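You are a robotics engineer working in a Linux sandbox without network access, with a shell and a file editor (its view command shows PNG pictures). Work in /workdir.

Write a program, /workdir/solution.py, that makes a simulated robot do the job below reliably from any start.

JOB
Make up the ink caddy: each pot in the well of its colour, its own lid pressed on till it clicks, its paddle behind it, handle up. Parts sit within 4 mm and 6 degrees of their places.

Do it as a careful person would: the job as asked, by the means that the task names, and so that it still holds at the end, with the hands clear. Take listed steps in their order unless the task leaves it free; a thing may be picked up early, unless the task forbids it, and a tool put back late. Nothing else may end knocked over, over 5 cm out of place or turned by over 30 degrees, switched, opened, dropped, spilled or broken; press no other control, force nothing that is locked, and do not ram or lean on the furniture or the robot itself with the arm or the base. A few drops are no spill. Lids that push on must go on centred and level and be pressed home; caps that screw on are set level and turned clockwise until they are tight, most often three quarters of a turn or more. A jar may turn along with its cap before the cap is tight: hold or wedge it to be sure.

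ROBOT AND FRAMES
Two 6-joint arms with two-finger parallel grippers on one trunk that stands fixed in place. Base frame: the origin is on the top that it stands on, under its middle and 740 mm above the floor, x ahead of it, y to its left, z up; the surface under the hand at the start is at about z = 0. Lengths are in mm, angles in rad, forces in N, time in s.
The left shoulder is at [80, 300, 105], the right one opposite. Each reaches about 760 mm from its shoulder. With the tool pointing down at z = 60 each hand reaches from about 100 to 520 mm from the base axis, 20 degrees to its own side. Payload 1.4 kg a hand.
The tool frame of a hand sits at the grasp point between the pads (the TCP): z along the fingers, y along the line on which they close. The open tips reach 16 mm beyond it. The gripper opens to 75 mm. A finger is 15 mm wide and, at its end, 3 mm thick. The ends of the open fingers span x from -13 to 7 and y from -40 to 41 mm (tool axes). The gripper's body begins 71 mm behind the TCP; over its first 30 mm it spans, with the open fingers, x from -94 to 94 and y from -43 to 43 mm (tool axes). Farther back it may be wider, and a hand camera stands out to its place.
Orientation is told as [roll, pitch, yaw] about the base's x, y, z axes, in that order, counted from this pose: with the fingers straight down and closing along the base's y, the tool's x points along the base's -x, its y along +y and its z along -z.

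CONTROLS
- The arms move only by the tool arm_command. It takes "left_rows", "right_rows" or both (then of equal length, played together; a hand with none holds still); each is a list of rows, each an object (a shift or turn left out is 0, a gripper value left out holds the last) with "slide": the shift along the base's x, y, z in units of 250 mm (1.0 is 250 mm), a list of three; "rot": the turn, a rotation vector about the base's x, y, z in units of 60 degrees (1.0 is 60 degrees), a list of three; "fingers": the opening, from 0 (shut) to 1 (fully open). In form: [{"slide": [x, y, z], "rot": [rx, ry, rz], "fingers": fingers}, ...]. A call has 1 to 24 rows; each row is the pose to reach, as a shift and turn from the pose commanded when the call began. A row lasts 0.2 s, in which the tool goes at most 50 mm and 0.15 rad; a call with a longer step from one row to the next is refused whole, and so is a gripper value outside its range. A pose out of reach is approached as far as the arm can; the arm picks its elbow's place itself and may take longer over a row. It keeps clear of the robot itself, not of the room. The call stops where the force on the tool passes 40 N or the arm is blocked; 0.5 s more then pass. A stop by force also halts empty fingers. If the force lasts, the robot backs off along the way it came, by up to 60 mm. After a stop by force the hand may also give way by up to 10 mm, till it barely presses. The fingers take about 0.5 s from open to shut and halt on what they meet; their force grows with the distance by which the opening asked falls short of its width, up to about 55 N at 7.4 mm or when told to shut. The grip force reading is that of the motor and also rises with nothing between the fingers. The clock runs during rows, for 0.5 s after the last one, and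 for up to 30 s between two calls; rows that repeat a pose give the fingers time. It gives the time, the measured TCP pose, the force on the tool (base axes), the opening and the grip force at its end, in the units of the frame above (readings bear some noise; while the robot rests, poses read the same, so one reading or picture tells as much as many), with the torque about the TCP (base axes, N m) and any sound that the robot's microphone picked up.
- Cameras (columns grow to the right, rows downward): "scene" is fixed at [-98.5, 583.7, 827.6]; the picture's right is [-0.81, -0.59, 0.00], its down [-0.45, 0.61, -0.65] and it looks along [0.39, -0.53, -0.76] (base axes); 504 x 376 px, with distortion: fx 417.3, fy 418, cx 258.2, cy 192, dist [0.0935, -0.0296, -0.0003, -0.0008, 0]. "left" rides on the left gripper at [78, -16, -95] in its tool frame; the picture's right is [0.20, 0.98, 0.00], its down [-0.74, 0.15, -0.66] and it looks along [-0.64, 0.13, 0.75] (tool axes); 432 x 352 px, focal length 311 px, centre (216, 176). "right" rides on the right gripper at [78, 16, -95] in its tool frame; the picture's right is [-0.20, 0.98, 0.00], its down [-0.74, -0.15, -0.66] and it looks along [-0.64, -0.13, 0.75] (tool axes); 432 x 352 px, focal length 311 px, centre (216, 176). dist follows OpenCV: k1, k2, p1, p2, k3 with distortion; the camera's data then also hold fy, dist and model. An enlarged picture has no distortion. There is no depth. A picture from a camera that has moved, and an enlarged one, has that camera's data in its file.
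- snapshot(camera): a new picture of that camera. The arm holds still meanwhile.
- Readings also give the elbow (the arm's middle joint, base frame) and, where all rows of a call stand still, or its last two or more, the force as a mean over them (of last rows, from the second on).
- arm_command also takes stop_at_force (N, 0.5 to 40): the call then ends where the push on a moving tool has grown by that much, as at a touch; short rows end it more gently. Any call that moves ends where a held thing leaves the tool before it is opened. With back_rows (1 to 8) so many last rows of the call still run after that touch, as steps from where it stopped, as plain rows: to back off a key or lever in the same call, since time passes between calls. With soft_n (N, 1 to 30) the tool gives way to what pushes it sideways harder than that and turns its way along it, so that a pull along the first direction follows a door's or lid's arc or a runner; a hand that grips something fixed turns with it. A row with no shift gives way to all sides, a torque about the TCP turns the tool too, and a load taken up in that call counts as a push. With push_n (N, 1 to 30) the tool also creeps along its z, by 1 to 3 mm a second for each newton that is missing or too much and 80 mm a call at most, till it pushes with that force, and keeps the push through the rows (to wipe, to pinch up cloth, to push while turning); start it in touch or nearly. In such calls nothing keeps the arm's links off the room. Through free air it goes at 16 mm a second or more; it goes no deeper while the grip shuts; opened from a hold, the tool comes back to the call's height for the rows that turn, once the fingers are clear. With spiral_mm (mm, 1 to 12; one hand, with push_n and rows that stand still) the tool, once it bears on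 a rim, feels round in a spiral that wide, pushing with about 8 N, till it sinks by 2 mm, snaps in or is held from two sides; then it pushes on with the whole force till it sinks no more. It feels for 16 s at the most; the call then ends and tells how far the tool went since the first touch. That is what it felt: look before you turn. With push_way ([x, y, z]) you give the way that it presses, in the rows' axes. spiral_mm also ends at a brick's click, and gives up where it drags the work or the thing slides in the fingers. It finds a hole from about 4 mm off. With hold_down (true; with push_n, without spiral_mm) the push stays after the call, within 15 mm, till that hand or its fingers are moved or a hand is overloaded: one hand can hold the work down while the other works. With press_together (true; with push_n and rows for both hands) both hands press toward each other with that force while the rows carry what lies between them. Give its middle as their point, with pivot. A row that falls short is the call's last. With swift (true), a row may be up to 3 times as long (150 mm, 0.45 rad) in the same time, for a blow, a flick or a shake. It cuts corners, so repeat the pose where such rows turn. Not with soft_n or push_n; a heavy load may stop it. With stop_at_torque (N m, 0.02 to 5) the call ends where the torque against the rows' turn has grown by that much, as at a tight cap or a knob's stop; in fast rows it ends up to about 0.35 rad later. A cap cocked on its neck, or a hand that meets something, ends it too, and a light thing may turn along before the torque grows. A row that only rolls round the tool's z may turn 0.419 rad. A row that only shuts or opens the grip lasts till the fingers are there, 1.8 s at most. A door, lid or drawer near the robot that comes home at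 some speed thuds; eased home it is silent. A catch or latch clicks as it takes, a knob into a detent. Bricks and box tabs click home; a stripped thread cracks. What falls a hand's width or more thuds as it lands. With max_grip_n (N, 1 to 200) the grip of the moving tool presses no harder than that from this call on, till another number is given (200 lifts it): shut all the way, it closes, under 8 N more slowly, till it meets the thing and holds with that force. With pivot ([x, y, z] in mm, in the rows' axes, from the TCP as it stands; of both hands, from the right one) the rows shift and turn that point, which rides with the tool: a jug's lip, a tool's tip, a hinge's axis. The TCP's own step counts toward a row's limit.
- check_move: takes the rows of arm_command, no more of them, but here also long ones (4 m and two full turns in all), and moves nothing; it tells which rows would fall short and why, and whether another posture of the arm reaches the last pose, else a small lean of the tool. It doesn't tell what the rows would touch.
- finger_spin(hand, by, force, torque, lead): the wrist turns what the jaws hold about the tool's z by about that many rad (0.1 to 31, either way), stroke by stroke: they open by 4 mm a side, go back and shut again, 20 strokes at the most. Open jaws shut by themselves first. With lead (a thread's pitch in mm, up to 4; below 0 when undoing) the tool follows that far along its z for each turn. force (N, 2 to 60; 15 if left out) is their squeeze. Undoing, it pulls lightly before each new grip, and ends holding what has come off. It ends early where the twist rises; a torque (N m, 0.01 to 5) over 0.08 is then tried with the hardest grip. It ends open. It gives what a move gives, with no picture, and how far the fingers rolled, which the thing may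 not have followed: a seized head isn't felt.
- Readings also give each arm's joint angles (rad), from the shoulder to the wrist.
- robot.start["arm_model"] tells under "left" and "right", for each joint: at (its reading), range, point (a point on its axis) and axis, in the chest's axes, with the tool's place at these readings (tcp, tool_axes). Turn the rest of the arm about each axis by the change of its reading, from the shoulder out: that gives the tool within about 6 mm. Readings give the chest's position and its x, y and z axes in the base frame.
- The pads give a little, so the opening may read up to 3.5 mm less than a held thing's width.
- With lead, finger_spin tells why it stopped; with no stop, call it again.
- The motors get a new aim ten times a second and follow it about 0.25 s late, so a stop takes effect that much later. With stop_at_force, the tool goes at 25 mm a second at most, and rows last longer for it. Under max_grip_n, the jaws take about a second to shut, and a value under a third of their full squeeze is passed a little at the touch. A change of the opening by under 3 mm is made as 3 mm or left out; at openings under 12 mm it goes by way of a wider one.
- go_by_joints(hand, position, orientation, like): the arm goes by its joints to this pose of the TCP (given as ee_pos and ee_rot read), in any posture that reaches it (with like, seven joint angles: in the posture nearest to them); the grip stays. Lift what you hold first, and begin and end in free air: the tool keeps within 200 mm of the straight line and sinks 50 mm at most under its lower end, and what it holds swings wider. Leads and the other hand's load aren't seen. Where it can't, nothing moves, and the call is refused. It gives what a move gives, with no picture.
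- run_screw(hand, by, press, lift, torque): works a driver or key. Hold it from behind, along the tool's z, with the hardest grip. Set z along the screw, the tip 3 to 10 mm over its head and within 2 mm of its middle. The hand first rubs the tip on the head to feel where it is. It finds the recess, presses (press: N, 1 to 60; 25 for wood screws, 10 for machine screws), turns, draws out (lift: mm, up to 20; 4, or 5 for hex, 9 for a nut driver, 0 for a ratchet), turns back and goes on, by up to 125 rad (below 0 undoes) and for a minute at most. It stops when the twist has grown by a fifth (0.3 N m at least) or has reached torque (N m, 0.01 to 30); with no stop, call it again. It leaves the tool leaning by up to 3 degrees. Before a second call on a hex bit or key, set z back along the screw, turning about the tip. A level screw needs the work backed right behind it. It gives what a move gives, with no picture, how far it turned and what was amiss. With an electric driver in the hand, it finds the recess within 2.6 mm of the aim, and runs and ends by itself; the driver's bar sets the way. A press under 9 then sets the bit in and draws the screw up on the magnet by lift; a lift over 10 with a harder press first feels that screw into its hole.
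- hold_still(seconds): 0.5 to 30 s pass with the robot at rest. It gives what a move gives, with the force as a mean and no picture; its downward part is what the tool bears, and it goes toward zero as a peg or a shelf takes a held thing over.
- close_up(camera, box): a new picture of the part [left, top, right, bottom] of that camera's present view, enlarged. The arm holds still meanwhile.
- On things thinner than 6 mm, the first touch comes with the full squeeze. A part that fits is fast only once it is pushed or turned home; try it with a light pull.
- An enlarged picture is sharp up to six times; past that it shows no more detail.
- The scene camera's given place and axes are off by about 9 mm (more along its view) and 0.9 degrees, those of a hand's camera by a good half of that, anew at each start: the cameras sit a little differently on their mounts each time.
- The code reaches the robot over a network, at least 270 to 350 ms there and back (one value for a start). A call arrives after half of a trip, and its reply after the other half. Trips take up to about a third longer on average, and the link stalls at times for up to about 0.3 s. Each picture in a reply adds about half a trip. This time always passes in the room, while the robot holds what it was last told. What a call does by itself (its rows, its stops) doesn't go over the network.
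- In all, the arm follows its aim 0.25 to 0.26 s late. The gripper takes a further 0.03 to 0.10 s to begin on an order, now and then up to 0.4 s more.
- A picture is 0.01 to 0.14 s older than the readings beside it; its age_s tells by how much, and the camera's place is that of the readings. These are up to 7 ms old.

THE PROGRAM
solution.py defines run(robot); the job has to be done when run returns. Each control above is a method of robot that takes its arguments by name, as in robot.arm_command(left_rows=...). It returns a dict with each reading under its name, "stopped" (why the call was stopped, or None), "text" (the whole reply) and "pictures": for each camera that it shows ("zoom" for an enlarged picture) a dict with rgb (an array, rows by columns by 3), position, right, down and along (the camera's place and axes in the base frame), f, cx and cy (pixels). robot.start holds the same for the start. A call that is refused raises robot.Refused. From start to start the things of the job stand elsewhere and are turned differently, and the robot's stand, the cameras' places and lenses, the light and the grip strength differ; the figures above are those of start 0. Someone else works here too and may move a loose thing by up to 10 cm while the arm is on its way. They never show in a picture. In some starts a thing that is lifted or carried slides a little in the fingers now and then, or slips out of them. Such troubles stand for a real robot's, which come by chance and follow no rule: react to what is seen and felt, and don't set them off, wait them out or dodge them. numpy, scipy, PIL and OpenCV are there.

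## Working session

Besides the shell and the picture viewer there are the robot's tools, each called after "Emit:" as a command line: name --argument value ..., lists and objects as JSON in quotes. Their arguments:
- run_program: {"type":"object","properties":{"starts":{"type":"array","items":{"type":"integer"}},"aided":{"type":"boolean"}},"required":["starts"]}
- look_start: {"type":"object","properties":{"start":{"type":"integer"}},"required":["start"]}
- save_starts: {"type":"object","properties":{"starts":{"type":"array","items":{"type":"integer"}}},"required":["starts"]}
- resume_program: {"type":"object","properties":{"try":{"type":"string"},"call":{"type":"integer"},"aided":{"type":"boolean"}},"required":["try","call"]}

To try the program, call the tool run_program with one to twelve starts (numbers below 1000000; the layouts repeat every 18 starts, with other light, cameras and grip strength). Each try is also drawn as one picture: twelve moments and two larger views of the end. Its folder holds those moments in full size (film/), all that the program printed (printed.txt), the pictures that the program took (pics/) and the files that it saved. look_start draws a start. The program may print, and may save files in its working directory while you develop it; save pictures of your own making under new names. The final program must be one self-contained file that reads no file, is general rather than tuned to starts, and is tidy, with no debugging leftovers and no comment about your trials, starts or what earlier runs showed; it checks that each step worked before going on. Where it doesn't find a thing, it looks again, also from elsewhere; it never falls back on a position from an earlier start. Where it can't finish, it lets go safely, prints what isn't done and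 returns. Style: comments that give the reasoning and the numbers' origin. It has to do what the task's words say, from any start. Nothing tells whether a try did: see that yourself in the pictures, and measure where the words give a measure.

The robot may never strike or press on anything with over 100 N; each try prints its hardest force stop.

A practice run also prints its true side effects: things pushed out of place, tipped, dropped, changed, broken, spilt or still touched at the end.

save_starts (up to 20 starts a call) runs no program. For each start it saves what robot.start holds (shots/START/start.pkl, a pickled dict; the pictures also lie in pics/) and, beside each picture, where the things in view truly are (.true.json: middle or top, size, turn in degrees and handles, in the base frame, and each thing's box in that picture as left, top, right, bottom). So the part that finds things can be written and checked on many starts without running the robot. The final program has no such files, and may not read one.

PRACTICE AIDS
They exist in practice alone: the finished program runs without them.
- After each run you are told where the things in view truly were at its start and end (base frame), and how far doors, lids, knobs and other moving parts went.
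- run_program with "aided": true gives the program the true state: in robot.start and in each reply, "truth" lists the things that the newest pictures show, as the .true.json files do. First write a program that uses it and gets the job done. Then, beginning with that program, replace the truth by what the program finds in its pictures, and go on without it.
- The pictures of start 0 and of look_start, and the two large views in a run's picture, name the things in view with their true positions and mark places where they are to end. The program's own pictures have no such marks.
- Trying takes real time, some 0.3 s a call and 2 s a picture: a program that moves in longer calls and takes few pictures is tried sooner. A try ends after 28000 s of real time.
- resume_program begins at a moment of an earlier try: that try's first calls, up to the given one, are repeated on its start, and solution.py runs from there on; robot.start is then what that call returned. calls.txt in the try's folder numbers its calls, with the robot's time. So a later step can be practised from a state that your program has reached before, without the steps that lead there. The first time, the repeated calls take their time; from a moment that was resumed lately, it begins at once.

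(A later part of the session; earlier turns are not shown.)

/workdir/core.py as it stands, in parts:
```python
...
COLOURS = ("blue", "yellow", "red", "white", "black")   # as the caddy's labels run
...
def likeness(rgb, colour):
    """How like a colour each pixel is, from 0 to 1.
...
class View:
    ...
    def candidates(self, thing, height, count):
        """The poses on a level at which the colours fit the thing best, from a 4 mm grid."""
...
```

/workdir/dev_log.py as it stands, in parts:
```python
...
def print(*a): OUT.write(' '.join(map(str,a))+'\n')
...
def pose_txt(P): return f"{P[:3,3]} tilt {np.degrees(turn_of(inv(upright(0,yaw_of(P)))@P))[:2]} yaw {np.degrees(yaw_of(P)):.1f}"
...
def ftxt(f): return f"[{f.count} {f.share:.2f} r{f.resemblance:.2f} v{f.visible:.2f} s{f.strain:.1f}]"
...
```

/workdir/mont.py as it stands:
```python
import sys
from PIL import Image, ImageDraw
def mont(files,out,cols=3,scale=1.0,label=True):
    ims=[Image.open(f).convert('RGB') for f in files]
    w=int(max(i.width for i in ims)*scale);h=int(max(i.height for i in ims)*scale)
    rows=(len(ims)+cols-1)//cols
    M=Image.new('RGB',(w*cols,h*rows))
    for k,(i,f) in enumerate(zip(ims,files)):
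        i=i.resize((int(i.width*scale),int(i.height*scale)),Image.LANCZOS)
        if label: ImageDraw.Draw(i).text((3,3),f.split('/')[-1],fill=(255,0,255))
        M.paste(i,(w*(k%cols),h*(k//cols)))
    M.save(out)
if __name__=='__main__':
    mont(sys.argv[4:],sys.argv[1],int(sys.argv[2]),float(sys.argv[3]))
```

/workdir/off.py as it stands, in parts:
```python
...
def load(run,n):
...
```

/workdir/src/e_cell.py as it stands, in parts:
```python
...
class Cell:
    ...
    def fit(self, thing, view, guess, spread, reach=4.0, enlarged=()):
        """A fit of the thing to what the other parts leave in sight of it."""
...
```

```bash
cd /workdir && cat src/d_arm.py
```

```text
# ---------------------------------------------------------------- the arms

JOINTS = [0, 1, 3, 4, 5, 6]   # the third of the seven readings belongs to no joint
# By how many rad each joint trails its command while it slides, as measured on the arm.
LAG = np.array([0.005, 0.013, 0.011, 0.006, 0.007, 0.008])
# A joint at rest sticks until its command is about twice that far off, so small steps don't take.
# Swung back by this much and brought in afresh, the tool lands within about half a millimetre.
SWING = np.array([0.012, -0.03, 0.0, 0.0, 0.022, 0.02])
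# The hand's weight bends the joints unseen, by so many rad for each mm of its lever about them.
SAG = rad([0, 0.22, 0.58, 1.23, 0.34, 0]) / 200
# Slices of a finger from its tip back: tool z, least and greatest tool x, thickness, and by how
# much its inner face stands back from the pad's.
FINGER = np.array([(16, -6, 7, 3, 0), (-12, -26, 8, 7, 0.7), (-47, -55, 9, 17, 2), (-71, -94, 10, 24, 3.5)])
FULL_OPENING = 75.0


def hand_points(opening):
    """Points all over the fingers and under the gripper's body, in the tool's frame."""
    points = [(x, y, -71) for x in (34, 54, 74, 94) for y in (-43, -21, 0, 21, 43)]
    for z in (16, 10, 3, -5, -14, -24, -35, -47, -59, -71):
        low, high, thickness = (np.interp(-z, -FINGER[:, 0], FINGER[:, k]) for k in (1, 2, 3))
        points += [(x, side * (opening / 2 + y), z) for side in (-1, 1) for y in (0, thickness)
                   for x in np.linspace(low, high, 2 + int((high - low) / 12))]
    return np.array(points)


def hand_bodies(opening):
    """Convex pieces that cover what the hand's camera sees of the hand, with 1.5 mm to spare."""
    bodies = [np.array(list(itertools.product((-94, 15), (-62, 62), (-69, -100))), float)]
    for side, slices in itertools.product((-1, 1), zip(FINGER, FINGER[1:])):
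        bodies.append(np.array([(x, side * (opening / 2 + y), z + 1.5) for z, low, high, thick, inner in slices
                                for x in (low - 1.5, high + 1) for y in (inner - 0.6, thick + 1.5)]))
    return bodies


def finger_edges(opening):
    """The sharp outer edges of both pads: their ends and their slanting sides."""
    parts = []
    for side in (-1, 1):
        y, inward = side * opening / 2, (0, side, 0)
        parts += [line((7, y + 0.8 * side, 16), (7, y + 2.2 * side, 16), -UP, 3, DARKER),
                  line((4, y, 16), (-4, y, 16), inward, 6, DARKER),
                  line((-7.1, y, 14), (-31.8, y, -20), inward, 12, DARKER)]
    return join(parts)


class Arm:
    """An arm with its camera. A posture is six joint readings.

    `pose` is where the tool truly is. Calibration finds what that takes: the `offsets` of the
    readings and the `stance` of the whole arm, and with them `mount`, the camera's pose on the
    tool. `aim` is the posture last asked for, `command` the pose that the robot is believed to
    hold as its command, and `way` the sense in which each joint last moved.
    """

    def __init__(self, robot, side):
        self.robot, self.side, self.load = robot, side, None
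        model, chest = robot.start["arm_model"][side], np.array(robot.start["chest position"])
        self.rest, self.limits, self.pivots, self.axes = (
            np.array(model[key], float)[JOINTS] for key in ("at", "range", "point", "axis"))
        self.pivots += chest
        self.axes /= norm(self.axes, axis=1, keepdims=True)
        self.rest_pose = from_axes(model["tcp"] + chest, model["tool_axes"])
        self.foot, self.outward = self.pivots[0] * (1, 1, 0), np.sign(self.pivots[0, 1])
        self.offsets, self.way, self.opening = np.zeros(6), np.zeros(6), FULL_OPENING
        self.posture, self.stance = self.rest, np.eye(4)
        self.read(robot.start)
        self.aim, self.command = self.posture, self.forward(self.posture)
        picture = robot.start["pictures"][side]
        self.mount = inv(self.command) @ from_axes(
            picture["position"], [picture[axis] for axis in ("right", "down", "along")])

    def chain(self, angles):
        """The tool's pose at these joint angles, and how it moves with each joint."""
        turn, shift, pivots, axes = np.eye(3), np.zeros(3), [], []
        for pivot, axis, angle in zip(self.pivots, self.axes, angles - self.rest):
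            pivots.append(turn @ pivot + shift)
            axes.append(turn @ axis)
            turn = turn @ cv2.Rodrigues(axis * angle)[0]
            shift = pivots[-1] - turn @ pivot
        pose = frame(shift)
        pose[:3, :3] = turn
        pose = pose @ self.rest_pose
        return pose, np.vstack([np.cross(axes, pose[:3, 3] - pivots).T, np.transpose(axes)])

    def forward(self, angles):
        return self.chain(angles)[0]

    def sag(self, angles):
        """What the joints give under the hand, whose weight sits 100 mm behind the TCP."""
        pose, slope = self.chain(angles)
        return -SAG * (slope[2] + np.cross(slope[3:].T, -100 * pose[:3, 2])[:, 2])

    def true_pose(self, posture):
        angles = posture + self.offsets
        return self.stance @ self.forward(angles + self.sag(angles))

    def inverse(self, pose, angles):
        """The joint angles for a pose by Newton's method from a guess; None if there are none."""
        for _ in range(25):
            now, slope = self.chain(angles)
            miss = np.r_[pose[:3, 3] - now[:3, 3], cv2.Rodrigues(pose[:3, :3] @ now[:3, :3].T)[0][:, 0]]
            if norm(miss[:3]) < 0.01 and norm(miss[3:]) < 1e-4:
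                return angles
            step = np.linalg.lstsq(slope, miss, rcond=None)[0]
            angles = np.clip(angles + step / max(1, np.abs(step).max() / 0.5), *self.limits.T)
        return None

    def solve(self, pose, near=None, spare=0.04):
        """The posture that truly gives a pose, with `spare` rad left to each joint, or None."""
        if near is None:
            near = self.rest - bearing(pose[:3, 3] - self.base) * np.array([1, 0, 0, 0, 0, 0])
        angles = self.inverse(inv(self.stance) @ pose, near + self.offsets)
        if angles is None:
            return None
        posture = angles - self.sag(angles) - self.offsets
        # Under 0.6 rad the elbow is nearly straight, and the arm is hard to steer.
        room = min(np.min(posture - self.limits[:, 0]), np.min(self.limits[:, 1] - posture),
                   posture[2] - 0.6)
        # The robot keeps the wrist 110 mm from the arm's own foot, and a low camera up to 90 mm.
        camera, wrist = apply(self.forward(posture), [(78, 0, -95), (0, 0, -100)]) - self.foot
        gap = min(norm(wrist[:2]) - 110, norm(camera[:2]) - np.interp(camera[2], (125, 215), (90, 0)))
        room = min(room, gap / 300)
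        return posture if room >= spare else None

    def leaning(self, pose):
        """The pose with the tool leaning by as much more as it takes to reach it, or None."""
        for more in rad(np.arange(0, 1 if self.load else 31, 5)):
            if self.solve(pose @ frame(turn=(0, -more, 0))) is not None:
                return pose @ frame(turn=(0, -more, 0))
        return None

    def behind(self, pose):
        """A pose within reach from which the camera, which looks ahead, sees what is under this one."""
        for back, up in ((45, 0), (45, 30), (25, 0)):
            backed = shifted(pose, up * UP - back * level(yaw_of(pose)))
            if self.solve(backed) is not None:
                return backed
        return pose

    def heading_to(self, place):
        return bearing(place - self.base)

    @property
    def base(self):
        return apply(self.stance, self.foot)

    @property
    def aimed_pose(self):
        return self.true_pose(self.aim)

    def read(self, reply):
        """Takes a reply's readings. The tool's pose is told more finely than the joints."""
        turn = Rotation.from_euler("xyz", reply[f"{self.side}_ee_rot"]).as_rotvec()
        pose = frame(reply[f"{self.side}_ee_pos"], turn) @ frame(turn=(0, np.pi, 0))
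        angles = np.array(reply[f"{self.side}_joint angles"])[JOINTS]
        finer = self.inverse(pose, angles)
        self.posture = angles if finer is None else finer
        self.pose = self.true_pose(self.posture)
        self.width = reply[f"{self.side}_gripper_width"]

    def send(self, commands, **options):
        """Plays commanded poses, a row each, and gives the last reply."""
        for first in range(0, len(commands), 24):
            part = commands[first:first + 24]
            rows = [{"slide": ((pose[:3, 3] - self.command[:3, 3]) / 250).tolist(),
                     "rot": (turn_of(pose @ inv(self.command)) / rad(60)).tolist(),
                     "fingers": self.opening / FULL_OPENING} for pose in part]
            reply = self.robot.arm_command(**{f"{self.side}_rows": rows}, **options)
            self.read(reply)
            self.command = part[-1]
            if reply["stopped"] or "push_n" in options:
                # The robot has chosen its own command, near to where the tool is.
                self.way = np.zeros(6)
                self.resync()
                break
        return reply

    def resync(self):
        self.aim, self.command = self.posture, self.forward(self.posture + LAG * self.way)

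    def play(self, postures, **options):
        """Goes through postures, commanding each joint ahead by what it will trail."""
        commands = [self.command]
        for posture in postures:
            self.way = np.where(np.abs(posture - self.aim) > 5e-4, np.sign(posture - self.aim), self.way)
            self.aim = posture
            ahead = np.clip(posture + LAG * self.way, *(self.limits + (0.005, -0.005)).T)
            # A row may be 50 mm and 0.15 rad long.
            commands += between(commands[-1], self.forward(ahead), 44)
        return self.send(commands[1:], **options)

    def postures(self, poses, spare=0.0):
        """The postures along a way of poses, or None if one is out of reach."""
        chain = [self.aim]
        for pose in poses:
            chain.append(self.solve(pose, chain[-1], spare))
            if chain[-1] is None:
                return None
        return chain[1:]

    def glide(self, corners, step, **options):
        """Goes straight from pose to pose by `step` mm a row."""
        legs = zip([self.aimed_pose] + corners, corners)
        postures = self.postures([pose for leg in legs for pose in between(*leg, step) + [leg[1]]], -0.1)
        if postures is None:
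            raise Trouble(f"the {self.side} arm can't reach {corners[-1][:3, 3].round()}")
        return self.play(postures, **options)

    def move(self, corners, step=22.0, allowed=7.0):
        """Glides through free air, and makes up for it if the tool ends well off its goal."""
        for allowed in (allowed, allowed, 2 * allowed):
            if self.glide(corners, step)["stopped"]:
                break
            if norm(self.pose[:3, 3] - corners[-1][:3, 3]) < allowed:
                return
            self.resync()
            corners = corners[-1:]
        raise Trouble(f"the {self.side} hand was held up on its way to {corners[-1][:3, 3].round()}")

    def settle(self, goal, point, tolerance):
        """Brings a point (tool frame) to its place at the goal pose, from 12 mm above.

        The joints then stand as they do in a steady descent, which can follow without a jerk.
        """
        posture, above = self.solve(goal, self.aim, -0.1), self.solve(shifted(goal, 12 * UP), self.aim, -0.1)
        if posture is None or above is None:
            raise Trouble(f"the {self.side} arm can't reach {goal[:3, 3].round()}")
        swing = np.where(SWING, SWING, above - posture)
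        for _ in range(5):
            self.play([posture + share * swing for share in (1, 1, 0.75, 0.5, 0.3, 0.15, 0, 0)])
            miss = apply(self.pose, point) - apply(goal, point)
            # A large miss is an error of the believed command; half of a small one is chance.
            trust = 1.0 if norm(miss) > 2.5 else 0.5
            self.command = self.forward(posture + LAG * self.way + trust * (self.posture - posture))
            if norm(miss * (1, 1, 0.3)) < tolerance:
                break

    def grip(self, opening):
        self.opening = opening
        return self.send([self.command] * 3)

    def picture(self, points=None):
        """A new picture; with points, enlarged round them up to three times."""
        if points is None:
            return self.robot.snapshot(camera=self.side)["pictures"][self.side]
        whole = View(self.robot.start["pictures"][self.side], self.pose @ self.mount)
        size, pixels = np.array(whole.open.shape[::-1]), whole.pixels(points)
        half = size / 2 * np.clip((np.ptp(pixels, axis=0) / size).max(), 1 / 3, 1)
        middle = np.clip((pixels.min(0) + pixels.max(0)) / 2, half, size - half)
        box = np.r_[middle - half, middle + half].round().astype(int).tolist()
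        return self.robot.close_up(camera=self.side, box=box)["pictures"]["zoom"]

    def view(self, picture, pose=None):
        """The picture as a view from the tool's pose, without the pixels of the hand itself."""
        pose = self.pose if pose is None else pose
        return View(picture, pose @ self.mount).screened(
            [apply(pose, body) for body in hand_bodies(self.width)])

    def find_fingers(self, pictures):
        """Corrects the camera's place on the tool by where its pictures show the open pads."""
        views, edges = [View(picture, self.mount) for picture in pictures], finger_edges(self.width)
        fits = [Fit(views, lambda eye: edges, frame(guess), [8, 8, 8] + [0.005] * 3)
                for guess in itertools.product((-7, 0, 7), repeat=3)]
        best = max(fits, key=lambda fit: fit.count)
        if best.share < 0.6:
            raise Trouble(f"the {self.side} camera doesn't show its fingers clearly")
        self.mount = shifted(self.mount, -best.pose[:3, 3])

    def calibrate(self, sightings, caddy, mount):
        """Finds the errors of the arm and of the given mount that let all sightings agree.

        A sighting is a posture, the caddy's pose as the camera saw it, and that pose's doubt.
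        Gives the caddy's pose and each sighting's miss, in standard deviations.
        """
        def adopt(x):
            # The first joint's offset can't be told from the caddy's place, so it stays 0. The
            # shoulder and the elbow always read about 0.4 degrees high.
            self.offsets = np.r_[0, x[:2] - 0.007, x[2:5]]
            self.mount, self.stance = frame(turn=x[5:8]) @ mount, frame(x[8] * UP)
            self.pose = self.true_pose(self.posture)
            return upright((*(caddy[:2, 3] + x[9:11]), 0), yaw_of(caddy) + x[11])

        def misses(x):
            back = inv(adopt(x))
            gaps = [back @ self.true_pose(posture) @ self.mount @ seen for posture, seen, _ in sightings]
            return np.array([white @ np.r_[gap[:3, 3], turn_of(gap)]
                             for gap, white in zip(gaps, whiteners)])

        # The play of the joints leaves about 0.7 mm and 0.2 degrees unexplained.
        noise = np.diag(np.square([0.7] * 3 + [0.0035] * 3))
        whiteners = [inv(np.linalg.cholesky(doubt + noise)) for _, _, doubt in sightings]
        spread = np.array([0.005] * 2 + [0.05] * 3 + [0.01] * 3 + [2, 100, 100, 1])
        found = least_squares(lambda x: np.r_[misses(x).ravel(), x / spread], np.zeros(12),
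                              x_scale=spread, loss="soft_l1", f_scale=2).x
        rest = np.sqrt(np.mean(misses(found) ** 2, axis=1))
        return adopt(found), rest
```

```bash
cd /workdir && cat src/e_cell.py
```

```text
# ---------------------------------------------------------------- seeing and getting about

BOARD = 9.0      # the height of the boards on which the parts lie
POCKET = 28.0    # how deep a paddle stands in its holder on the board
CARRY = 80.0     # loads travel this high, over the pots on the board (61) and in the caddy (67)
CLEAR = 14.0     # the room kept on the way; the tool strays by about 6 mm
# How far a thing may seem to be from level and from its height, after calibration.
LEVEL, HEIGHT = 0.007, 1.5
# An arm covers its half of the table with looks at these distances and bearings from its foot,
# those straight ahead first. They lie so close because the fingers hide much of each picture.
SWEEP = sorted([(away, turn) for away, step in ((200, 25), (280, 20), (360, 10))
                for turn in range(-100, 61, 5) if turn % step == 0], key=lambda look: abs(look[1]))


class Cell:
    """Both arms and what is known about the things on the table."""

    def __init__(self, robot):
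        self.left, self.right = self.arms = Arm(robot, "left"), Arm(robot, "right")
        self.caddy = Caddy(None)
        self.pots, self.lids, self.paddles = ([kind(colour) for colour in COLOURS]
                                              for kind in (Pot, Lid, Paddle))
        self.parts = self.pots + self.lids + self.paddles

    def known(self, *besides):
        return [thing for thing in [self.caddy] + self.parts
                if thing.local is not None and thing not in besides]

    def fit(self, thing, view, guess, spread, reach=4.0, enlarged=()):
        """A fit of the thing to what the other parts leave in sight of it."""
        def away(pose, height):
            return norm(apply(pose, height / 2 * UP) - view.eye)

        screens = [apply(other.pose, body) for other in self.known(thing, self.caddy)
                   if thing is self.caddy or other.carrier in self.arms
                   or away(other.pose, other.height) < away(guess, thing.height)
                   for body in other.bodies(1.5)]
        view = view.screened(screens)
        fit = Fit([view] + [part.screened(screens) for part in enlarged], thing.edges, guess, spread, reach)
        yaw = yaw_of(fit.pose) if thing is self.caddy else bearing(view.eye - fit.pose[:3, 3])
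        fit.resemblance = view.resemblance(thing, fit.pose[None, :3, 3], np.array([yaw]))[0]
        fit.good = (fit.count >= 60 and fit.share > 0.6 if thing is self.caddy
                    else fit.count >= 20 and fit.share > 0.55 and fit.resemblance > 0.25)
        return fit

    def fit_standing(self, thing, view, guess, height, reach=4.0):
        """A fit of a thing that stands upright at a given height."""
        lean = 0.04 if isinstance(thing, Paddle) else LEVEL   # a paddle stands loosely
        spread = (10, 10, HEIGHT, lean, lean, 0.05 if thing.turns else 1e-4)
        return self.fit(thing, view, upright((*guess[:2, 3], height), yaw_of(guess)), spread, reach)

    def row_yaw(self):
        """The paddles stand edge to edge in a row, which tells their turn better than they do."""
        feet = np.array([paddle.pose[:2, 3] for paddle in self.paddles
                         if paddle.local is not None and not paddle.carrier])
        if len(feet) < 3:
            return None
        return wrap(bearing(np.linalg.svd(feet - feet.mean(0))[2][0]) - np.pi / 2, np.pi)

    def search(self, thing, view):
        """The best good fit of a standing thing anywhere in a view, or None."""
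        others = self.known(thing, self.caddy)
        free = view.screened([apply(other.pose, body) for other in others if type(other) is Pot
                              for body in other.bodies(1.5)])
        fits = []
        for guess in free.candidates(thing, 0.0 if thing is self.caddy else BOARD, 4):
            if thing is self.caddy:
                # Its edges tell its whole pose, so this works before calibration too.
                for reach in (7, 4):
                    fit = self.fit(thing, view, guess, (20, 20, 12, 0.06, 0.06, 0.1), reach)
                    guess = fit.pose
            elif isinstance(thing, Paddle):
                fit = self.fit_standing(thing, view, upright(guess[:3, 3], self.row_yaw() or 0.0), BOARD)
            else:
                # Its size in the picture tells whether it stands on a board or beside it.
                guess = self.fit(thing, view, guess, (15, 15, 8, LEVEL, LEVEL, 1e-4)).pose
                fit = self.fit_standing(thing, view, guess, BOARD * (guess[2, 3] > BOARD / 2))
            middle = apply(fit.pose, [thing.height / 2 * UP])
            if fit.good and (thing is self.caddy or fit.visible > 0.65 and fit.resemblance > (0.3 if isinstance(thing, Pot) else 0.5) and all(
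                    other.distance(middle)[0] > thing.width / 4 for other in self.known(thing))):
                fits.append(fit)
                if fit.share > 0.8:
                    break
        return max(fits, key=lambda fit: fit.count, default=None)

    def locate(self, thing, view):
        """Brings a standing thing's pose up to date, if the view shows it where it was or elsewhere."""
        if thing.local is not None:
            fit = self.fit_standing(thing, view, thing.pose, thing.floor)
            if fit.good:
                thing.put(fit.pose, thing.carrier)
                return True
            if thing.carrier:
                return False
        fit = self.search(thing, view)
        if fit:
            thing.put(fit.pose)
            thing.floor = BOARD * (fit.pose[2, 3] > BOARD / 2) if thing.height else 0.0
        return bool(fit)

    def refresh(self, view, *besides):
        """Follows up the loose things that should be in full view, as they may have been moved."""
        for thing in self.known(self.caddy, *besides):
            corners = view.pixels(apply(thing.pose, np.vstack(thing.bodies())))
            if not thing.carrier and view.sample(view.open, corners[None]).mean() > 0.8:
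                self.locate(thing, view)

    def hunt(self, things, first):
        """Looks for things, round their last places and then everywhere; gives those not found."""
        near = [thing.pose[:2, 3] + shift for shift in ((0, 0), (-70, 0), (0, 80), (0, -80), (70, 0))
                for thing in things if thing.local is not None]
        visits = [(self.left if spot[1] > 0 else self.right, spot) for spot in near]
        visits += [(arm, (arm.base + away * level(rad(turn) * arm.outward))[:2])
                   for arm in (first, self.other(first)) for away, turn in SWEEP]
        for arm, spot in visits:
            if things:
                view = self.overlook(arm, spot)
                self.refresh(view, *things)
                things = [thing for thing in things if not self.locate(thing, view)]
        return things

    def room(self, poses, points, *besides):
        """For each tool pose, how far points that ride on the tool stay from the things."""
        cloud = np.vstack([apply(pose, points) for pose in poses])
        gaps = [thing.distance(cloud) for thing in self.known(*besides)]
        return np.min(gaps + [np.full(len(cloud), 99.0)], axis=0).reshape(len(poses), -1).min(1)

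    def travel(self, arm, goal):
        """Goes to a pose by the shortest way that is within reach and keeps clear of all things."""
        points = np.vstack([hand_points(opening) for opening in (arm.width, max(arm.width, arm.opening))])
        if arm.load:
            points = np.vstack([points] + [apply(arm.load.local, body) for body in arm.load.bodies(0, 5)])
        ends = start, goal = arm.aimed_pose, goal
        top, at_ends, best = max(start[2, 3], goal[2, 3]), self.room(ends, points, arm.load), (-np.inf, None)
        routes = [[]] + [[shifted(end, (top + rise - end[2, 3]) * UP - pull * level(yaw_of(end))) for end in ends]
                         for rise, pull in sorted(itertools.product((0, 12, 25, 45, 70), (0, 40, 80)), key=sum)]
        for route in routes[0 if abs(start[2, 3] - goal[2, 3]) < 45 else 1:]:
            corners = [start] + [arm.leaning(corner) for corner in route] + [goal]
            if any(corner is None for corner in corners):
                continue
            poses = [pose for leg in zip(corners, corners[1:]) for pose in between(*leg, 10)]
            # Right over a thing that is taken or put down there is less room than on the way.
            wanted = [min([CLEAR] + [gap - 1 + 0.3 * norm(pose[:2, 3] - end[:2, 3])
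                                     for gap, end in zip(at_ends, ends)]) for pose in poses]
            spare = (self.room(poses, points, arm.load) - wanted).min()
            if spare > best[0] and arm.postures(poses[::2]) is not None:
                best = spare, corners
                if spare >= -2:
                    break
        if best[0] < -6:
            raise Trouble(f"the {arm.side} hand has no clear way to {goal[:3, 3].round()}")
        arm.move([corner for last, corner in zip(best[1], best[1][1:]) if len(between(last, corner, 3)) > 1]
                 or [goal])

    def other(self, arm):
        return self.right if arm is self.left else self.left

    def park(self, arm):
        place = np.array([210, 380 * arm.outward, 150])
        if norm(arm.pose[:3, 3] - place) > 30:
            self.travel(arm, tool_pose(place, arm.heading_to(place), rad(10)))

    def overlook(self, arm, spot):
        """A view from on high with a spot of the table in the part that the fingers leave free."""
        self.park(self.other(arm))
        spot = np.array([*spot, 150.0])
        heading = arm.heading_to(spot)
        lean = tilt_of(arm.pose @ frame(turn=(0, np.pi, 0))) if arm.load else rad(5)
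        for back in (70, 45, 110, 20, 150):
            pose = arm.leaning(tool_pose(spot - back * level(heading), heading, lean))
            if pose is not None:
                arm.opening = arm.opening if arm.load else FULL_OPENING
                self.travel(arm, pose)
                break
        return arm.view(arm.picture())

    def find_caddy(self, arm):
        for x, y in ((330, 40), (330, -60), (330, 140), (250, 0), (400, 0)):
            fit = self.search(self.caddy, self.overlook(arm, (x, y * arm.outward)))
            if fit:
                return self.caddy.put(upright(fit.pose[:3, 3] * (1, 1, 0), yaw_of(fit.pose)))
        raise Trouble(f"the {arm.side} camera doesn't find the caddy")

    def calibrate(self, arm):
        """Learns an arm's errors from views of the caddy in which all joints stand differently."""
        for _ in range(3):
            self.find_caddy(arm)
            middle, shots, sightings = self.caddy.pose[:3, 3], [], []
            # From the caddy's middle: back, to the arm's side, up; the turn off the arm's line; lean.
            for back, aside, up, turn, lean in ((60, 80, 150, 0, 5), (40, 50, 140, 40, 5), (80, 0, 115, 40, 25),
                                                (20, 40, 110, 0, 0), (20, -20, 110, 0, 20),
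                                                (30, 30, 115, -35, 10), (90, 0, 115, 15, 0)):
                place = middle + (-back, aside * arm.outward, up)
                pose = arm.leaning(tool_pose(place, arm.heading_to(place) + arm.outward * rad(turn), rad(lean)))
                if pose is not None:
                    self.travel(arm, pose)
                    shots.append((arm.posture, arm.picture()))
            arm.find_fingers([picture for _, picture in shots[::2]])
            mount = arm.mount
            for posture, picture in shots:
                view = arm.view(picture, arm.true_pose(posture))
                fit = self.fit(self.caddy, view, self.caddy.pose, (20, 20, 12, 0.06, 0.06, 0.1), 7)
                fit = fit if fit.share > 0.8 else self.search(self.caddy, view)
                if fit:
                    sightings.append((posture, inv(view.camera) @ fit.pose, fit.doubt))
                    pose, misses = arm.calibrate(sightings, fit.pose, mount)
                    self.caddy.put(pose)
            # The sightings don't agree if the caddy has been moved meanwhile.
            if len(sightings) >= 5 and misses.max() < 2.5:
                return misses
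        raise Trouble(f"the {arm.side} arm's views of the caddy don't agree")

    def survey(self):
        """Calibrates the arms and finds the parts."""
        for arm in self.arms:
            arm.move([arm.leaning(shifted(arm.pose, 30 * UP))])   # over the tops of the paddles
        self.calibrate(self.left)
        self.hunt(self.pots, self.left)
        seen = self.caddy.pose
        self.calibrate(self.right)
        # Each arm's readings are shifted by up to 15 mm; the caddy ties the right ones to the left.
        gap = seen @ inv(self.caddy.pose)
        if norm(seen[:3, 3] - self.caddy.pose[:3, 3]) < 45 and abs(yaw_of(gap)) < rad(3):
            self.right.stance, self.right.pose = gap @ self.right.stance, gap @ self.right.pose
            self.caddy.put(seen)
        for paddle in self.paddles:
            paddle.sunk = POCKET + 3
        self.hunt(self.paddles + self.lids, self.right)
        yaw = self.row_yaw()
        for paddle in self.known(self.caddy, *self.pots, *self.lids):
            paddle.put(upright(paddle.pose[:3, 3], yaw or 0.0))
```

```bash
cd /workdir && cat src/f_job.py; cat dev_log.py; cat dev2.py dev4.py dev5.py off.py build.py
```

```text
# ---------------------------------------------------------------- the job

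GAP = 10.0    # a load is lined up this far over the mouth that it is to enter
LEANS = rad([10, 14, 18, 22, 26, 30, 5, 0])   # leaning gives reach; past this the gripper's body gets too low


class Berth:
    """A place for a thing, on a carrier or on the table, that takes in `depth` mm of it."""

    def __init__(self, carrier, place, depth):
        self.carrier, self.place, self.depth = carrier, np.array(place, float), depth

    @property
    def pose(self):
        return self.carrier.pose @ upright(self.place, np.pi / 2) if self.carrier else frame(self.place)


def grip_on(thing, lean):
    """The tool's pose in the frame of the thing that it takes.

    The pads' lowest corner stands 5 mm short of the thing's axis, so that they bear on a line.
    """
    pose = tool_pose((0, 0, 0), 0.0, lean)
    return shifted(pose, (-5, 0, thing.tips) - apply(pose, (7, 0, 16)))


class Job(Cell):
    def berth(self, thing):
        caddy = self.caddy
        x = caddy.station(thing.colour)
        if isinstance(thing, Pot):
            return Berth(caddy, (x, caddy.WELL_Y, caddy.DECK - caddy.WELL), caddy.WELL)
        if isinstance(thing, Lid):
            return Berth(self.pots[self.lids.index(thing)], (0, 0, 40), 12.0)
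        return Berth(caddy, (x, caddy.SLOT_Y, caddy.RAIL - caddy.SLOT), caddy.SLOT)

    def heading(self, arm, thing, pose, grip):
        """The heading from which the hand best reaches a thing at a pose and over it, or None."""
        place, line = pose[:3, 3], arm.heading_to(pose[:3, 3])
        points, options = hand_points(thing.width + 16), []
        for turn in [wrap(yaw_of(pose) - line, np.pi)] if thing.turns else rad(np.arange(-70, 71, 10)):
            way = [upright((*place[:2], z), line + turn) @ grip for z in np.linspace(place[2], CARRY, 5)]
            if all(arm.solve(tool) is not None for tool in way[::4]):
                own = [part for part in self.known(self.caddy) if norm(part.pose[:2, 3] - place[:2]) < 10]
                room = self.room(way, points, self.caddy, thing, *own).min()
                options += [(min(room, 12) - 2 * abs(turn), line + turn)] * int(room > 1)
        return max(options)[1] if options else None

    def lean_for(self, arm, thing, *poses):
        """The least lean with which an arm can hold a thing at all these poses, or None."""
        for lean in LEANS:
            if all(self.heading(arm, thing, pose, grip_on(thing, lean)) is not None for pose in poses):
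                return lean
        return None

    def relays(self, thing):
        """Places at which one arm can leave a thing for the other."""
        if isinstance(thing, Paddle):
            return [self.berth(paddle) for paddle in self.paddles if all(
                norm(other.pose[:3, 3] - self.berth(paddle).pose[:3, 3]) > 20 for other in self.known(self.caddy))]
        spots = [np.array([x, y, 0.0]) for x in (190, 170, 150) for y in (0, -50, 50)]
        return [Berth(None, spot, 0.0) for spot in spots
                if self.room([frame(spot)], [10 * UP], thing)[0] > 70]

    def route(self, thing, berth):
        """The arm that takes the thing next, its lean, and where it puts the thing."""
        arms = sorted(self.arms, key=lambda arm: norm(berth.pose[:3, 3] - arm.base))
        for arm in arms:
            lean = self.lean_for(arm, thing, thing.pose, berth.pose)
            if lean is not None:
                return arm, lean, berth
        options = []
        for relay in self.relays(thing):
            leans = (self.lean_for(arms[1], thing, thing.pose, relay.pose),
                     self.lean_for(arms[0], thing, relay.pose, berth.pose))
            if None not in leans:
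                options.append((max(leans), arms[1], leans[0], relay))
        if not options:
            raise Trouble(f"the arms can't take the {thing} to its place")
        return min(options, key=lambda option: option[0])[1:]

    def pick(self, arm, thing, lean):
        self.park(self.other(arm))
        grip, arm.opening = grip_on(thing, lean), thing.width + 20

        def tool(height=None):
            # A paddle leans in its holder, so its handle counts, not its foot.
            x, y, _ = apply(thing.pose, (thing.tips + 10) * UP)
            return upright((x, y, height or thing.pose[2, 3]), heading) @ grip

        for _ in range(3):
            heading = self.heading(arm, thing, thing.pose, grip)
            if heading is None:
                raise Trouble(f"the {arm.side} hand can't get at the {thing}")
            planned = tool()
            self.travel(arm, arm.behind(tool(CARRY)))
            view = arm.view(arm.picture())
            self.refresh(view, thing)
            if not self.locate(thing, view):
                raise Lost(f"the {thing} isn't where it was")
            if norm(tool()[:3, 3] - planned[:3, 3]) < 12:
                break
        else:
            raise Trouble(f"the {thing} doesn't stay in place")
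        arm.move([tool(CARRY), shifted(tool(), (thing.height - thing.tips + 8) * UP)], 14)
        arm.move([tool()], 8, 2.5)
        arm.grip(0.0)
        # The pads give, so the opening reads up to 3.5 mm less than the thing's width.
        if not -5 < arm.width - thing.width < 3:
            raise Trouble(f"the {arm.side} hand has missed the {thing}")
        arm.load, depth, thing.sunk = thing, max(0, thing.sunk), -1.0
        thing.carrier, thing.local = arm, inv(grip)
        arm.resync()
        start = arm.aimed_pose
        arm.move([shifted(start, (depth + 6) * UP)], 6)
        arm.move([shifted(start, (CARRY - thing.floor) * UP)], 12)

    def sight_load(self, arm, view):
        """Measures how the thing sits in the hand. The pads fix its side and roll, little else."""
        thing, fits, enlarged = arm.load, [], []
        if isinstance(thing, Paddle):
            # Only its width tells how far off the blade is, and that takes an enlarged picture.
            enlarged = [arm.view(arm.picture(apply(thing.pose, [-8 * UP, 50 * UP])))]
        pivot = frame((thing.tips + 8) * UP)
        for drop, pitch in itertools.product((0, -4, 5, 12), (0, 0.08, -0.08)):
            guess = shifted(thing.pose @ pivot @ frame(turn=(0, pitch, 0)) @ inv(pivot), -drop * UP)
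            fits.append(self.fit(thing, view, guess, (5, 0.7, 5, 0.012, 0.1, 0.005), 3, enlarged))
            if fits[-1].share > (0.95 if enlarged else 0.75):
                break
        best = max(fits, key=lambda fit: fit.count)
        self.fit(thing, view, best.pose, (5, 0.7, 5, 0.012, 0.1, 0.005), 1, enlarged)
        if best.share < 0.55 or best.count < 20:
            raise Trouble(f"the {thing} isn't seen in the {arm.side} hand")
        thing.put(best.pose, arm)

    def sight_berth(self, berth, view):
        """Measures where the caddy is, and for a lid its pot."""
        if berth.carrier is None:
            return True
        if not self.locate(self.caddy, view):
            return False
        if berth.carrier is not self.caddy:
            # The lid hides most of its pot, which has less than a millimetre of play in the well.
            pot = berth.carrier
            fit = self.fit(pot, view, pot.pose, (0.8, 0.8, 0.2, 0.003, 0.003, 1e-4), 2)
            if fit.share > 0.6:
                pot.put(fit.pose, self.caddy)
        return True

    def place(self, arm, thing, berth):
        def tool(lift):
            return upright(berth.pose[:3, 3] + lift * UP, heading) @ inv(thing.local)

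        def over():
            return tool(CARRY - berth.pose[2, 3])

        def miss(lift):
            return thing.pose[:3, 3] - berth.pose[:3, 3] - lift * UP

        for _ in range(3):
            heading = self.heading(arm, thing, berth.pose, inv(thing.local))
            if heading is None:
                raise Trouble(f"the {arm.side} hand can't reach the place for the {thing}")
            planned = berth.pose
            self.travel(arm, arm.behind(over()))
            view = arm.view(arm.picture())
            self.sight_load(arm, view)
            if not self.sight_berth(berth, view):
                self.find_caddy(arm)
            elif norm(berth.pose[:3, 3] - planned[:3, 3]) < 12:
                break
        else:
            raise Trouble(f"the place for the {thing} isn't seen")
        if thing.turns:
            heading += wrap(yaw_of(berth.pose) - heading, np.pi)
        hover = berth.depth + GAP
        arm.move([over(), tool(hover)], 12)
        for _ in range(4 if berth.carrier else 0):
            view = arm.view(arm.picture())
            self.sight_load(arm, view)
            self.sight_berth(berth, view)
            if norm(miss(hover)[:2]) < 0.8 and tilt_of(thing.pose) < rad(1.5):
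                break
            arm.settle(tool(hover), thing.local[:3, 3], 0.6)
        arm.glide([tool(-2)], 3)
        thing.sunk = berth.depth if berth.carrier is self.caddy else -1.0
        self.sight_load(arm, arm.view(arm.picture()))
        self.seated = miss(0)
        self.release(arm, berth)

    def release(self, arm, berth):
        thing, held, arm.load = arm.load, arm.pose, None
        arm.play([arm.posture] * 2)
        thing.put(upright(berth.pose[:3, 3] if berth.carrier else (*thing.pose[:2, 3], 0), yaw_of(thing.pose)),
                  berth.carrier)
        thing.floor = thing.pose[2, 3]
        arm.grip(thing.width + 10)
        arm.move([shifted(held, (thing.height - thing.tips + 12) * UP)], 8)

    def bring(self, thing):
        berth, stop = self.berth(thing), None
        while stop is not berth:
            arm, lean, stop = self.route(thing, berth)
            self.pick(arm, thing, lean)
            self.place(arm, thing, stop)
import pickle,time,os,traceback,sys
OUT=open('log.txt','w',buffering=1)
def print(*a): OUT.write(' '.join(map(str,a))+'\n')
from PIL import Image
np.set_printoptions(suppress=True,precision=1,linewidth=200)
class Spy:
    def __init__(s,robot): s.r=robot;s.start=robot.start;s.Refused=robot.Refused;s.n=0;s.keys=None;s.loud=False
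    def __getattr__(s,name):
        def call(**k):
            r=getattr(s.r,name)(**k);s.n+=1;s.last=r
            if name=='arm_command':
                s.keys=s.keys or set(r)
                extra={x:r[x] for x in r if x not in s.keys and 'allow a turn' not in x and 'mean force' not in x}
                side='left' if 'left_rows' in k else 'right'
                if r['stopped'] or extra: print(f'  #{s.n} stopped',r['stopped'],extra)
                if s.loud: print(f'  #{s.n}',side,'pos',np.array(r[side+'_ee_pos']),'F',np.array(r[side+'_wrist_force']),'w',r[side+'_gripper_width'],r[side+'_gripper_force'])
                odd=[l for l in r['text'].split('\n') if not l.startswith(('left_','right_','t:','chest')) and 'allow a turn' not in l]
                if odd and s.odd!=odd: print(f'  #{s.n} text',odd)
                s.odd=odd
            return r
        return call
    odd=None
SPY=[None];SHOTS=[];FITS=[]
def pose_txt(P): return f"{P[:3,3]} tilt {np.degrees(turn_of(inv(upright(0,yaw_of(P)))@P))[:2]} yaw {np.degrees(yaw_of(P)):.1f}"
def spy_on(cls,name,after):
    old=getattr(cls,name)
    def new(self,*a,**k):
        out=old(self,*a,**k);after(self,out,*a);return out
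    setattr(cls,name,new)
def _fit(self,fit,thing,view,*a):
    self.lastfit=fit
    if not SHOTS or SHOTS[-1][0] is not view.rgb: flush();SHOTS.append([view.rgb,view,{},SPY[0].n])
    old=SHOTS[-1][2].get(str(thing))
    if fit.good or not old or not old[0].good: SHOTS[-1][2][str(thing)]=(fit,thing.edges(apply(inv(fit.pose),view.eye))[0])
def flush():
    while SHOTS:
        rgb,view,fits,n=SHOTS.pop();im=cv2.resize((255*rgb**.8*(.7+.3*view.open[...,None])).astype('uint8'),None,fx=2,fy=2,interpolation=cv2.INTER_CUBIC)
        for name,(fit,pts) in fits.items():
            for u in view.pixels(apply(fit.pose,pts))*2: cv2.circle(im,tuple(np.clip(u,-9,9999).astype(int)),1,(0,255,0) if fit.good else (255,0,255),-1)
        cv2.putText(im,str(n),(5,22),0,.8,(255,255,0),2);os.makedirs('ov',exist_ok=True);Image.fromarray(im).save(f'ov/{n:03d}.jpg',quality=85)
def ftxt(f): return f"[{f.count} {f.share:.2f} r{f.resemblance:.2f} v{f.visible:.2f} s{f.strain:.1f}]"
spy_on(Cell,'fit',_fit)
spy_on(Cell,'calibrate',lambda s,m,a:print('calib',a.side,m,np.degrees(a.offsets),a.mount[:3,3],'z',a.stance[2,3].round(1),pose_txt(s.caddy.pose),'#',SPY[0].n))
spy_on(Cell,'hunt',lambda s,left,things,a:print('hunt #',SPY[0].n,'missing',[str(t) for t in left],[f'{t} {t.pose[:3,3]}' for t in things if t.local is not None]))
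spy_on(Job,'route',lambda s,o,t,b:print(f'== {t} #{SPY[0].n}',o[0].side,round(np.degrees(o[1])),'direct' if o[2] is b else 'relay',o[2].pose[:3,3]))
spy_on(Job,'sight_load',lambda s,o,a,v:print(f'  load #{SPY[0].n}',ftxt(s.lastfit),'in hand',a.load.local[:3,3],pose_txt(a.load.pose)))
spy_on(Job,'sight_berth',lambda s,o,b,v:print(f'  berth',o,ftxt(s.lastfit),pose_txt(b.pose)))
spy_on(Arm,'grip',lambda s,o,w:print(f'  grip #{SPY[0].n}',w,'->',s.width,o[s.side+'_gripper_force'],'at',s.pose[:3,3]))
spy_on(Arm,'settle',lambda s,o,g,p,t:print(f'  settle #{SPY[0].n}',apply(s.pose,p)-apply(g,p)))
def save(job,name):
    robots=[a.robot for a in job.arms]
    for a in job.arms: a.robot=None
    job.robot=None;job.lastfit=None
    pickle.dump(state(job),open(name,'wb'))
    for a,r in zip(job.arms,robots): a.robot=r
    job.robot=robots[0]
def state(job):
    th=[job.caddy]+job.parts;ref=lambda x:None if x is None else ('a',job.arms.index(x)) if x in job.arms else ('t',th.index(x))
    return dict(n=SPY[0].n,things=[{**t.__dict__,'carrier':ref(t.carrier)} for t in th],arms=[{**a.__dict__,'load':ref(a.load)} for a in job.arms])
def restore(robot,name):
    S=pickle.load(open(name,'rb'));now=robot.start;robot.start=pickle.load(open(os.path.dirname(name)+'/start.pkl','rb'));job=Job(robot);robot.n=S['n']
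    th=[job.caddy]+job.parts;ref=lambda x:x and (job.arms if x[0]=='a' else th)[x[1]]
    for t,d in zip(th,S['things']): t.__dict__.update(d);t.carrier=ref(d['carrier'])
    for a,d in zip(job.arms,S['arms']): a.__dict__.update(d);a.load=ref(d['load']);a.robot=robot
    return job
def begin(robot,resume=None):
    SPY[0]=robot=Spy(robot)
    JOB[0]=job=restore(robot,resume) if resume else Job(robot)
    pickle.dump(robot.start,open('start.pkl','wb'))
    return job
def mark(job): save(job,f'at{SPY[0].n}.pkl')
JOB=[None]
def _pic(arm,pic,*a):
    os.makedirs('views',exist_ok=True)
    S=state(JOB[0]);S['arms']=[{**d,'robot':None} for d in S['arms']]
    pickle.dump(dict(S,pic=pic,side=arm.side,truth=SPY[0].last.get('truth')),open(f'views/{SPY[0].n:03d}.pkl','wb'))
spy_on(Arm,'picture',_pic)
RESUME='/workdir/runs/019_start1/at77.pkl'
def run(robot):
    job=begin(robot,RESUME);K=[]
    try:
        if not RESUME: job.survey();mark(job)
        rel=job.release
        def release(arm,berth):
            print('seated',job.seated);SPY[0].loud=True
            if isinstance(arm.load,Lid) and berth.carrier:
                mark(job)
                for k in range(8):
                    r=arm.glide([shifted(arm.aimed_pose,-3*UP)],1.5);print('   ',pose_txt(arm.load.pose),r[arm.side+'_torque'])
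                    K.append((arm.inverse(arm.command,arm.aim)-arm.posture,arm.chain(arm.posture)[1],np.r_[r[arm.side+'_wrist_force'],1000*np.array(r[arm.side+'_torque'])]))
                job.sight_load(arm,arm.view(arm.picture()))
            rel(arm,berth);SPY[0].loud=False
        job.release=release
        for k in (2,0):
            for t in (job.pots[k],job.lids[k],job.paddles[k]):
                if t.carrier: continue
                job.bring(t);mark(job)
        job.overlook(job.left,job.berth(job.pots[1]).pose[:2,3])
    except Exception: traceback.print_exc(file=OUT)
    flush();pickle.dump(K,open('K.pkl','wb'))
def run(robot):
    job=begin(robot)
    try:
        job.survey();mark(job)
        rel=job.release
        def release(arm,berth):
            print('seated',job.seated,SPY[0].last.get('truth') and [(t['name'],t['centre'],t['tilt'],t['foot_top_z']) for t in SPY[0].last['truth'] if str(arm.load.colour)+' ink paddle'==t['name']])
            rel(arm,berth)
        job.release=release
        for k in (2,3,4):
            job.bring(job.paddles[k]);mark(job)
    except Exception: traceback.print_exc(file=OUT)
    flush()
def run(robot):
    job=begin(robot)
    try:
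        def hunt(things,arm):
            for away,turn in SWEEP:
                if abs(turn)<=30 or away==200 and abs(turn)<=50: job.overlook(arm,(arm.base+away*level(rad(turn)*arm.outward))[:2])
            print('swept',SPY[0].n)
        job.hunt=hunt
        job.survey()
    except Exception: traceback.print_exc(file=OUT)
    flush()
"""offline: load a saved view with the job state"""
import os,sys
os.makedirs('/tmp/off',exist_ok=True);HERE=os.getcwd();os.chdir('/tmp/off')
exec(open('/workdir/core.py').read()+open('/workdir/dev_log.py').read());os.chdir(HERE)
import builtins;print=builtins.print
class R:
    Refused=Exception
def load(run,n):
    r=R();r.start=None;SPY[0]=s=Spy(r);s.start=None
    S=pickle.load(open(f'/workdir/runs/{run}/views/{n:03d}.pkl','rb'))
    s.start=pickle.load(open(f'/workdir/runs/{run}/start.pkl','rb'));job=Job(s);s.n=n
    th=[job.caddy]+job.parts;ref=lambda x:x and (job.arms if x[0]=='a' else th)[x[1]]
    for t,d in zip(th,S['things']): t.__dict__.update(d);t.carrier=ref(d['carrier'])
    for a,d in zip(job.arms,S['arms']): a.__dict__.update(d);a.load=ref(d['load']);a.robot=s
    arm=getattr(job,S['side']);JOB[0]=job
    return job,arm,arm.view(S['pic'])
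import sys,glob
parts=[open(f).read() for f in sorted(glob.glob('/workdir/src/*.py'))]
text=''.join(parts)
open('/workdir/core.py','w').write(text)
for extra in sys.argv[1:]: text+='\n\n'+open(extra).read()
open('/workdir/solution.py','w').write(text)
print(text.count('\n'),'lines')
```

```bash
cd /workdir && ls runs | tail -20; cat runs/023_start11/log.txt | head -30; ls runs/023_start11/views; python3 mont.py pics/m.png 3 0.6 runs/023_start11/ov/*.jpg; ls runs/023_start11/pics | head -20
```

```text
012_start7
013_start0
014_start0
015_start0
016_start1
017_start1
018_start1
019_start1
020_start1
021_start1
022_start12
022_start2
023_start11
023_start14
023_start16
023_start2
023_start23
023_start6
023_start8
023_start9
Traceback (most recent call last):
  File "solution.py", line 1300, in run
    job.survey()
    ~~~~~~~~~~^^
  File "solution.py", line 989, in survey
    self.calibrate(self.left)
    ~~~~~~~~~~~~~~^^^^^^^^^^^
  File "solution.py", line 1240, in new
    out=old(self,*a,**k);after(self,out,*a);return out
  File "solution.py", line 959, in calibrate
    self.find_caddy(arm)
    ~~~~~~~~~~~~~~~^^^^^
  File "solution.py", line 954, in find_caddy
    raise Trouble(f"the {arm.side} camera doesn't find the caddy")
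<run_path>.Trouble: the left camera doesn't find the caddy
005.pkl
007.pkl
009.pkl
011.pkl
013.pkl
000_left.json
000_left.png
000_right.json
000_right.png
000_scene.json
000_scene.png
006_left.json
006_left.png
009_left.json
009_left.png
011_left.json
011_left.png
014_left.json
014_left.png
016_left.json
016_left.png
```

View /workdir/start0/pics/000_scene.png

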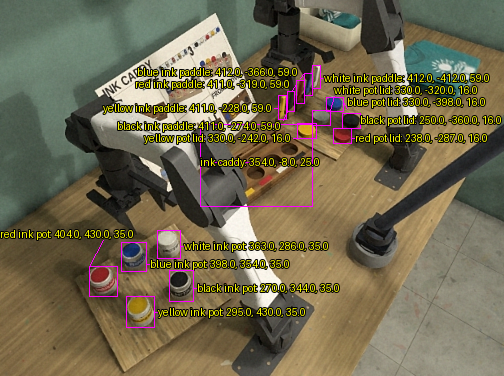

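```bash
cd /workdir && ls runs/023_start11/ov; python3 mont.py pics/m.png 3 1.0 runs/023_start11/pics/000_scene.png runs/023_start11/pics/0{06,09,11,14,16}_left.png
```

```text
009.jpg
```

View /workdir/pics/m.png

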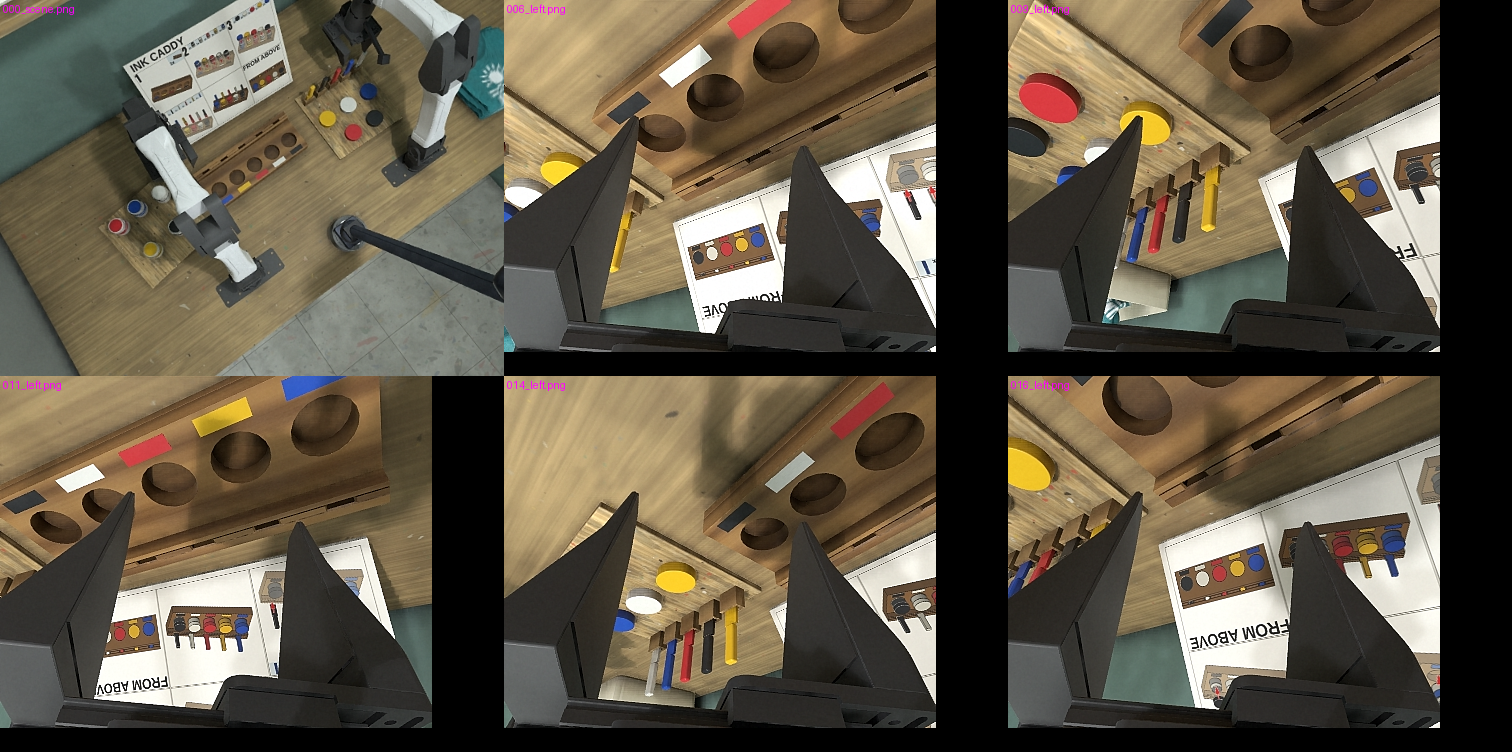

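```bash
cd /workdir && python3 build.py && cat > t7.py <<'E'
from off import *
job,arm,view=load('023_start11',9)
for name,(u,v) in dict(red=(145,75),yellow=(222,42),blue=(310,8),wood=(200,75),white=(80,102),black=(25,128),table=(60,40)).items():
    p=view.rgb[v,u];l=np.log(p+.03);print(name,(p*100).round(),(100*np.array([l[0]-l[1],l[1]-l[2]])).round(),[round(float(likeness(view.rgb,c)[v,u]),2) for c in COLOURS])
for g in view.candidates(job.caddy,0.,4):
    print(pose_txt(g))
    for reach in (7,4):
        f=job.fit(job.caddy,view,g,(20,20,12,.06,.06,.1),reach);g=f.pose;print('  ',ftxt(f),pose_txt(g))
E
python3 t7.py
```

```text
1210 lines
red [82. 26. 28.] [107.  -5.] [0.0, 0.0, 1.0, 0.0, 0.0]
yellow [82. 68. 17.] [ 18. 126.] [0.0, 1.0, 0.0, 0.0, 0.0]
blue [21. 37. 79.] [-52. -72.] [1.0, 0.0, 0.0, 0.0, 0.0]
wood [42. 32. 20.] [26. 40.] [0.0, 0.0, 0.0, 0.0, 0.0]
white [96. 98. 95.] [-1.  3.] [0.0, 0.0, 0.0, 1.0, 0.0]
black [22. 23. 23.] [-5. -1.] [0.0, 0.0, 0.0, 0.67, 0.0]
table [62. 53. 38.] [15. 30.] [0.0, 0.0, 0.0, 0.19, 0.0]
[328. 124.   0.] tilt [0. 0.] yaw -84.0
   [162 0.34 r0.11 v0.80 s2.6] [337.4 118.8  -9. ] tilt [ 9.1 -0.5] yaw -85.2
   [152 0.31 r0.10 v0.81 s0.3] [337.9 119.  -11. ] tilt [9.  0.4] yaw -85.1
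[320. 116.   0.] tilt [0. 0.] yaw -90.0
   [121 0.25 r0.45 v0.81 s0.5] [325.  116.9  -5.9] tilt [ 1.6 -1.3] yaw -89.5
   [127 0.26 r0.42 v0.81 s0.5] [327.9 117.2  -8.8] tilt [ 3.3 -1. ] yaw -89.1
[328. 132.   0.] tilt [0. 0.] yaw -78.0
   [83 0.18 r0.09 v0.77 s0.3] [323.9 131.3   2.6] tilt [-1.2  1.1] yaw -77.0
   [93 0.20 r0.08 v0.76 s0.2] [324.  131.1   3.2] tilt [-0.6  0.9] yaw -76.9
```

View /workdir/runs/023_start11/ov/009.jpg

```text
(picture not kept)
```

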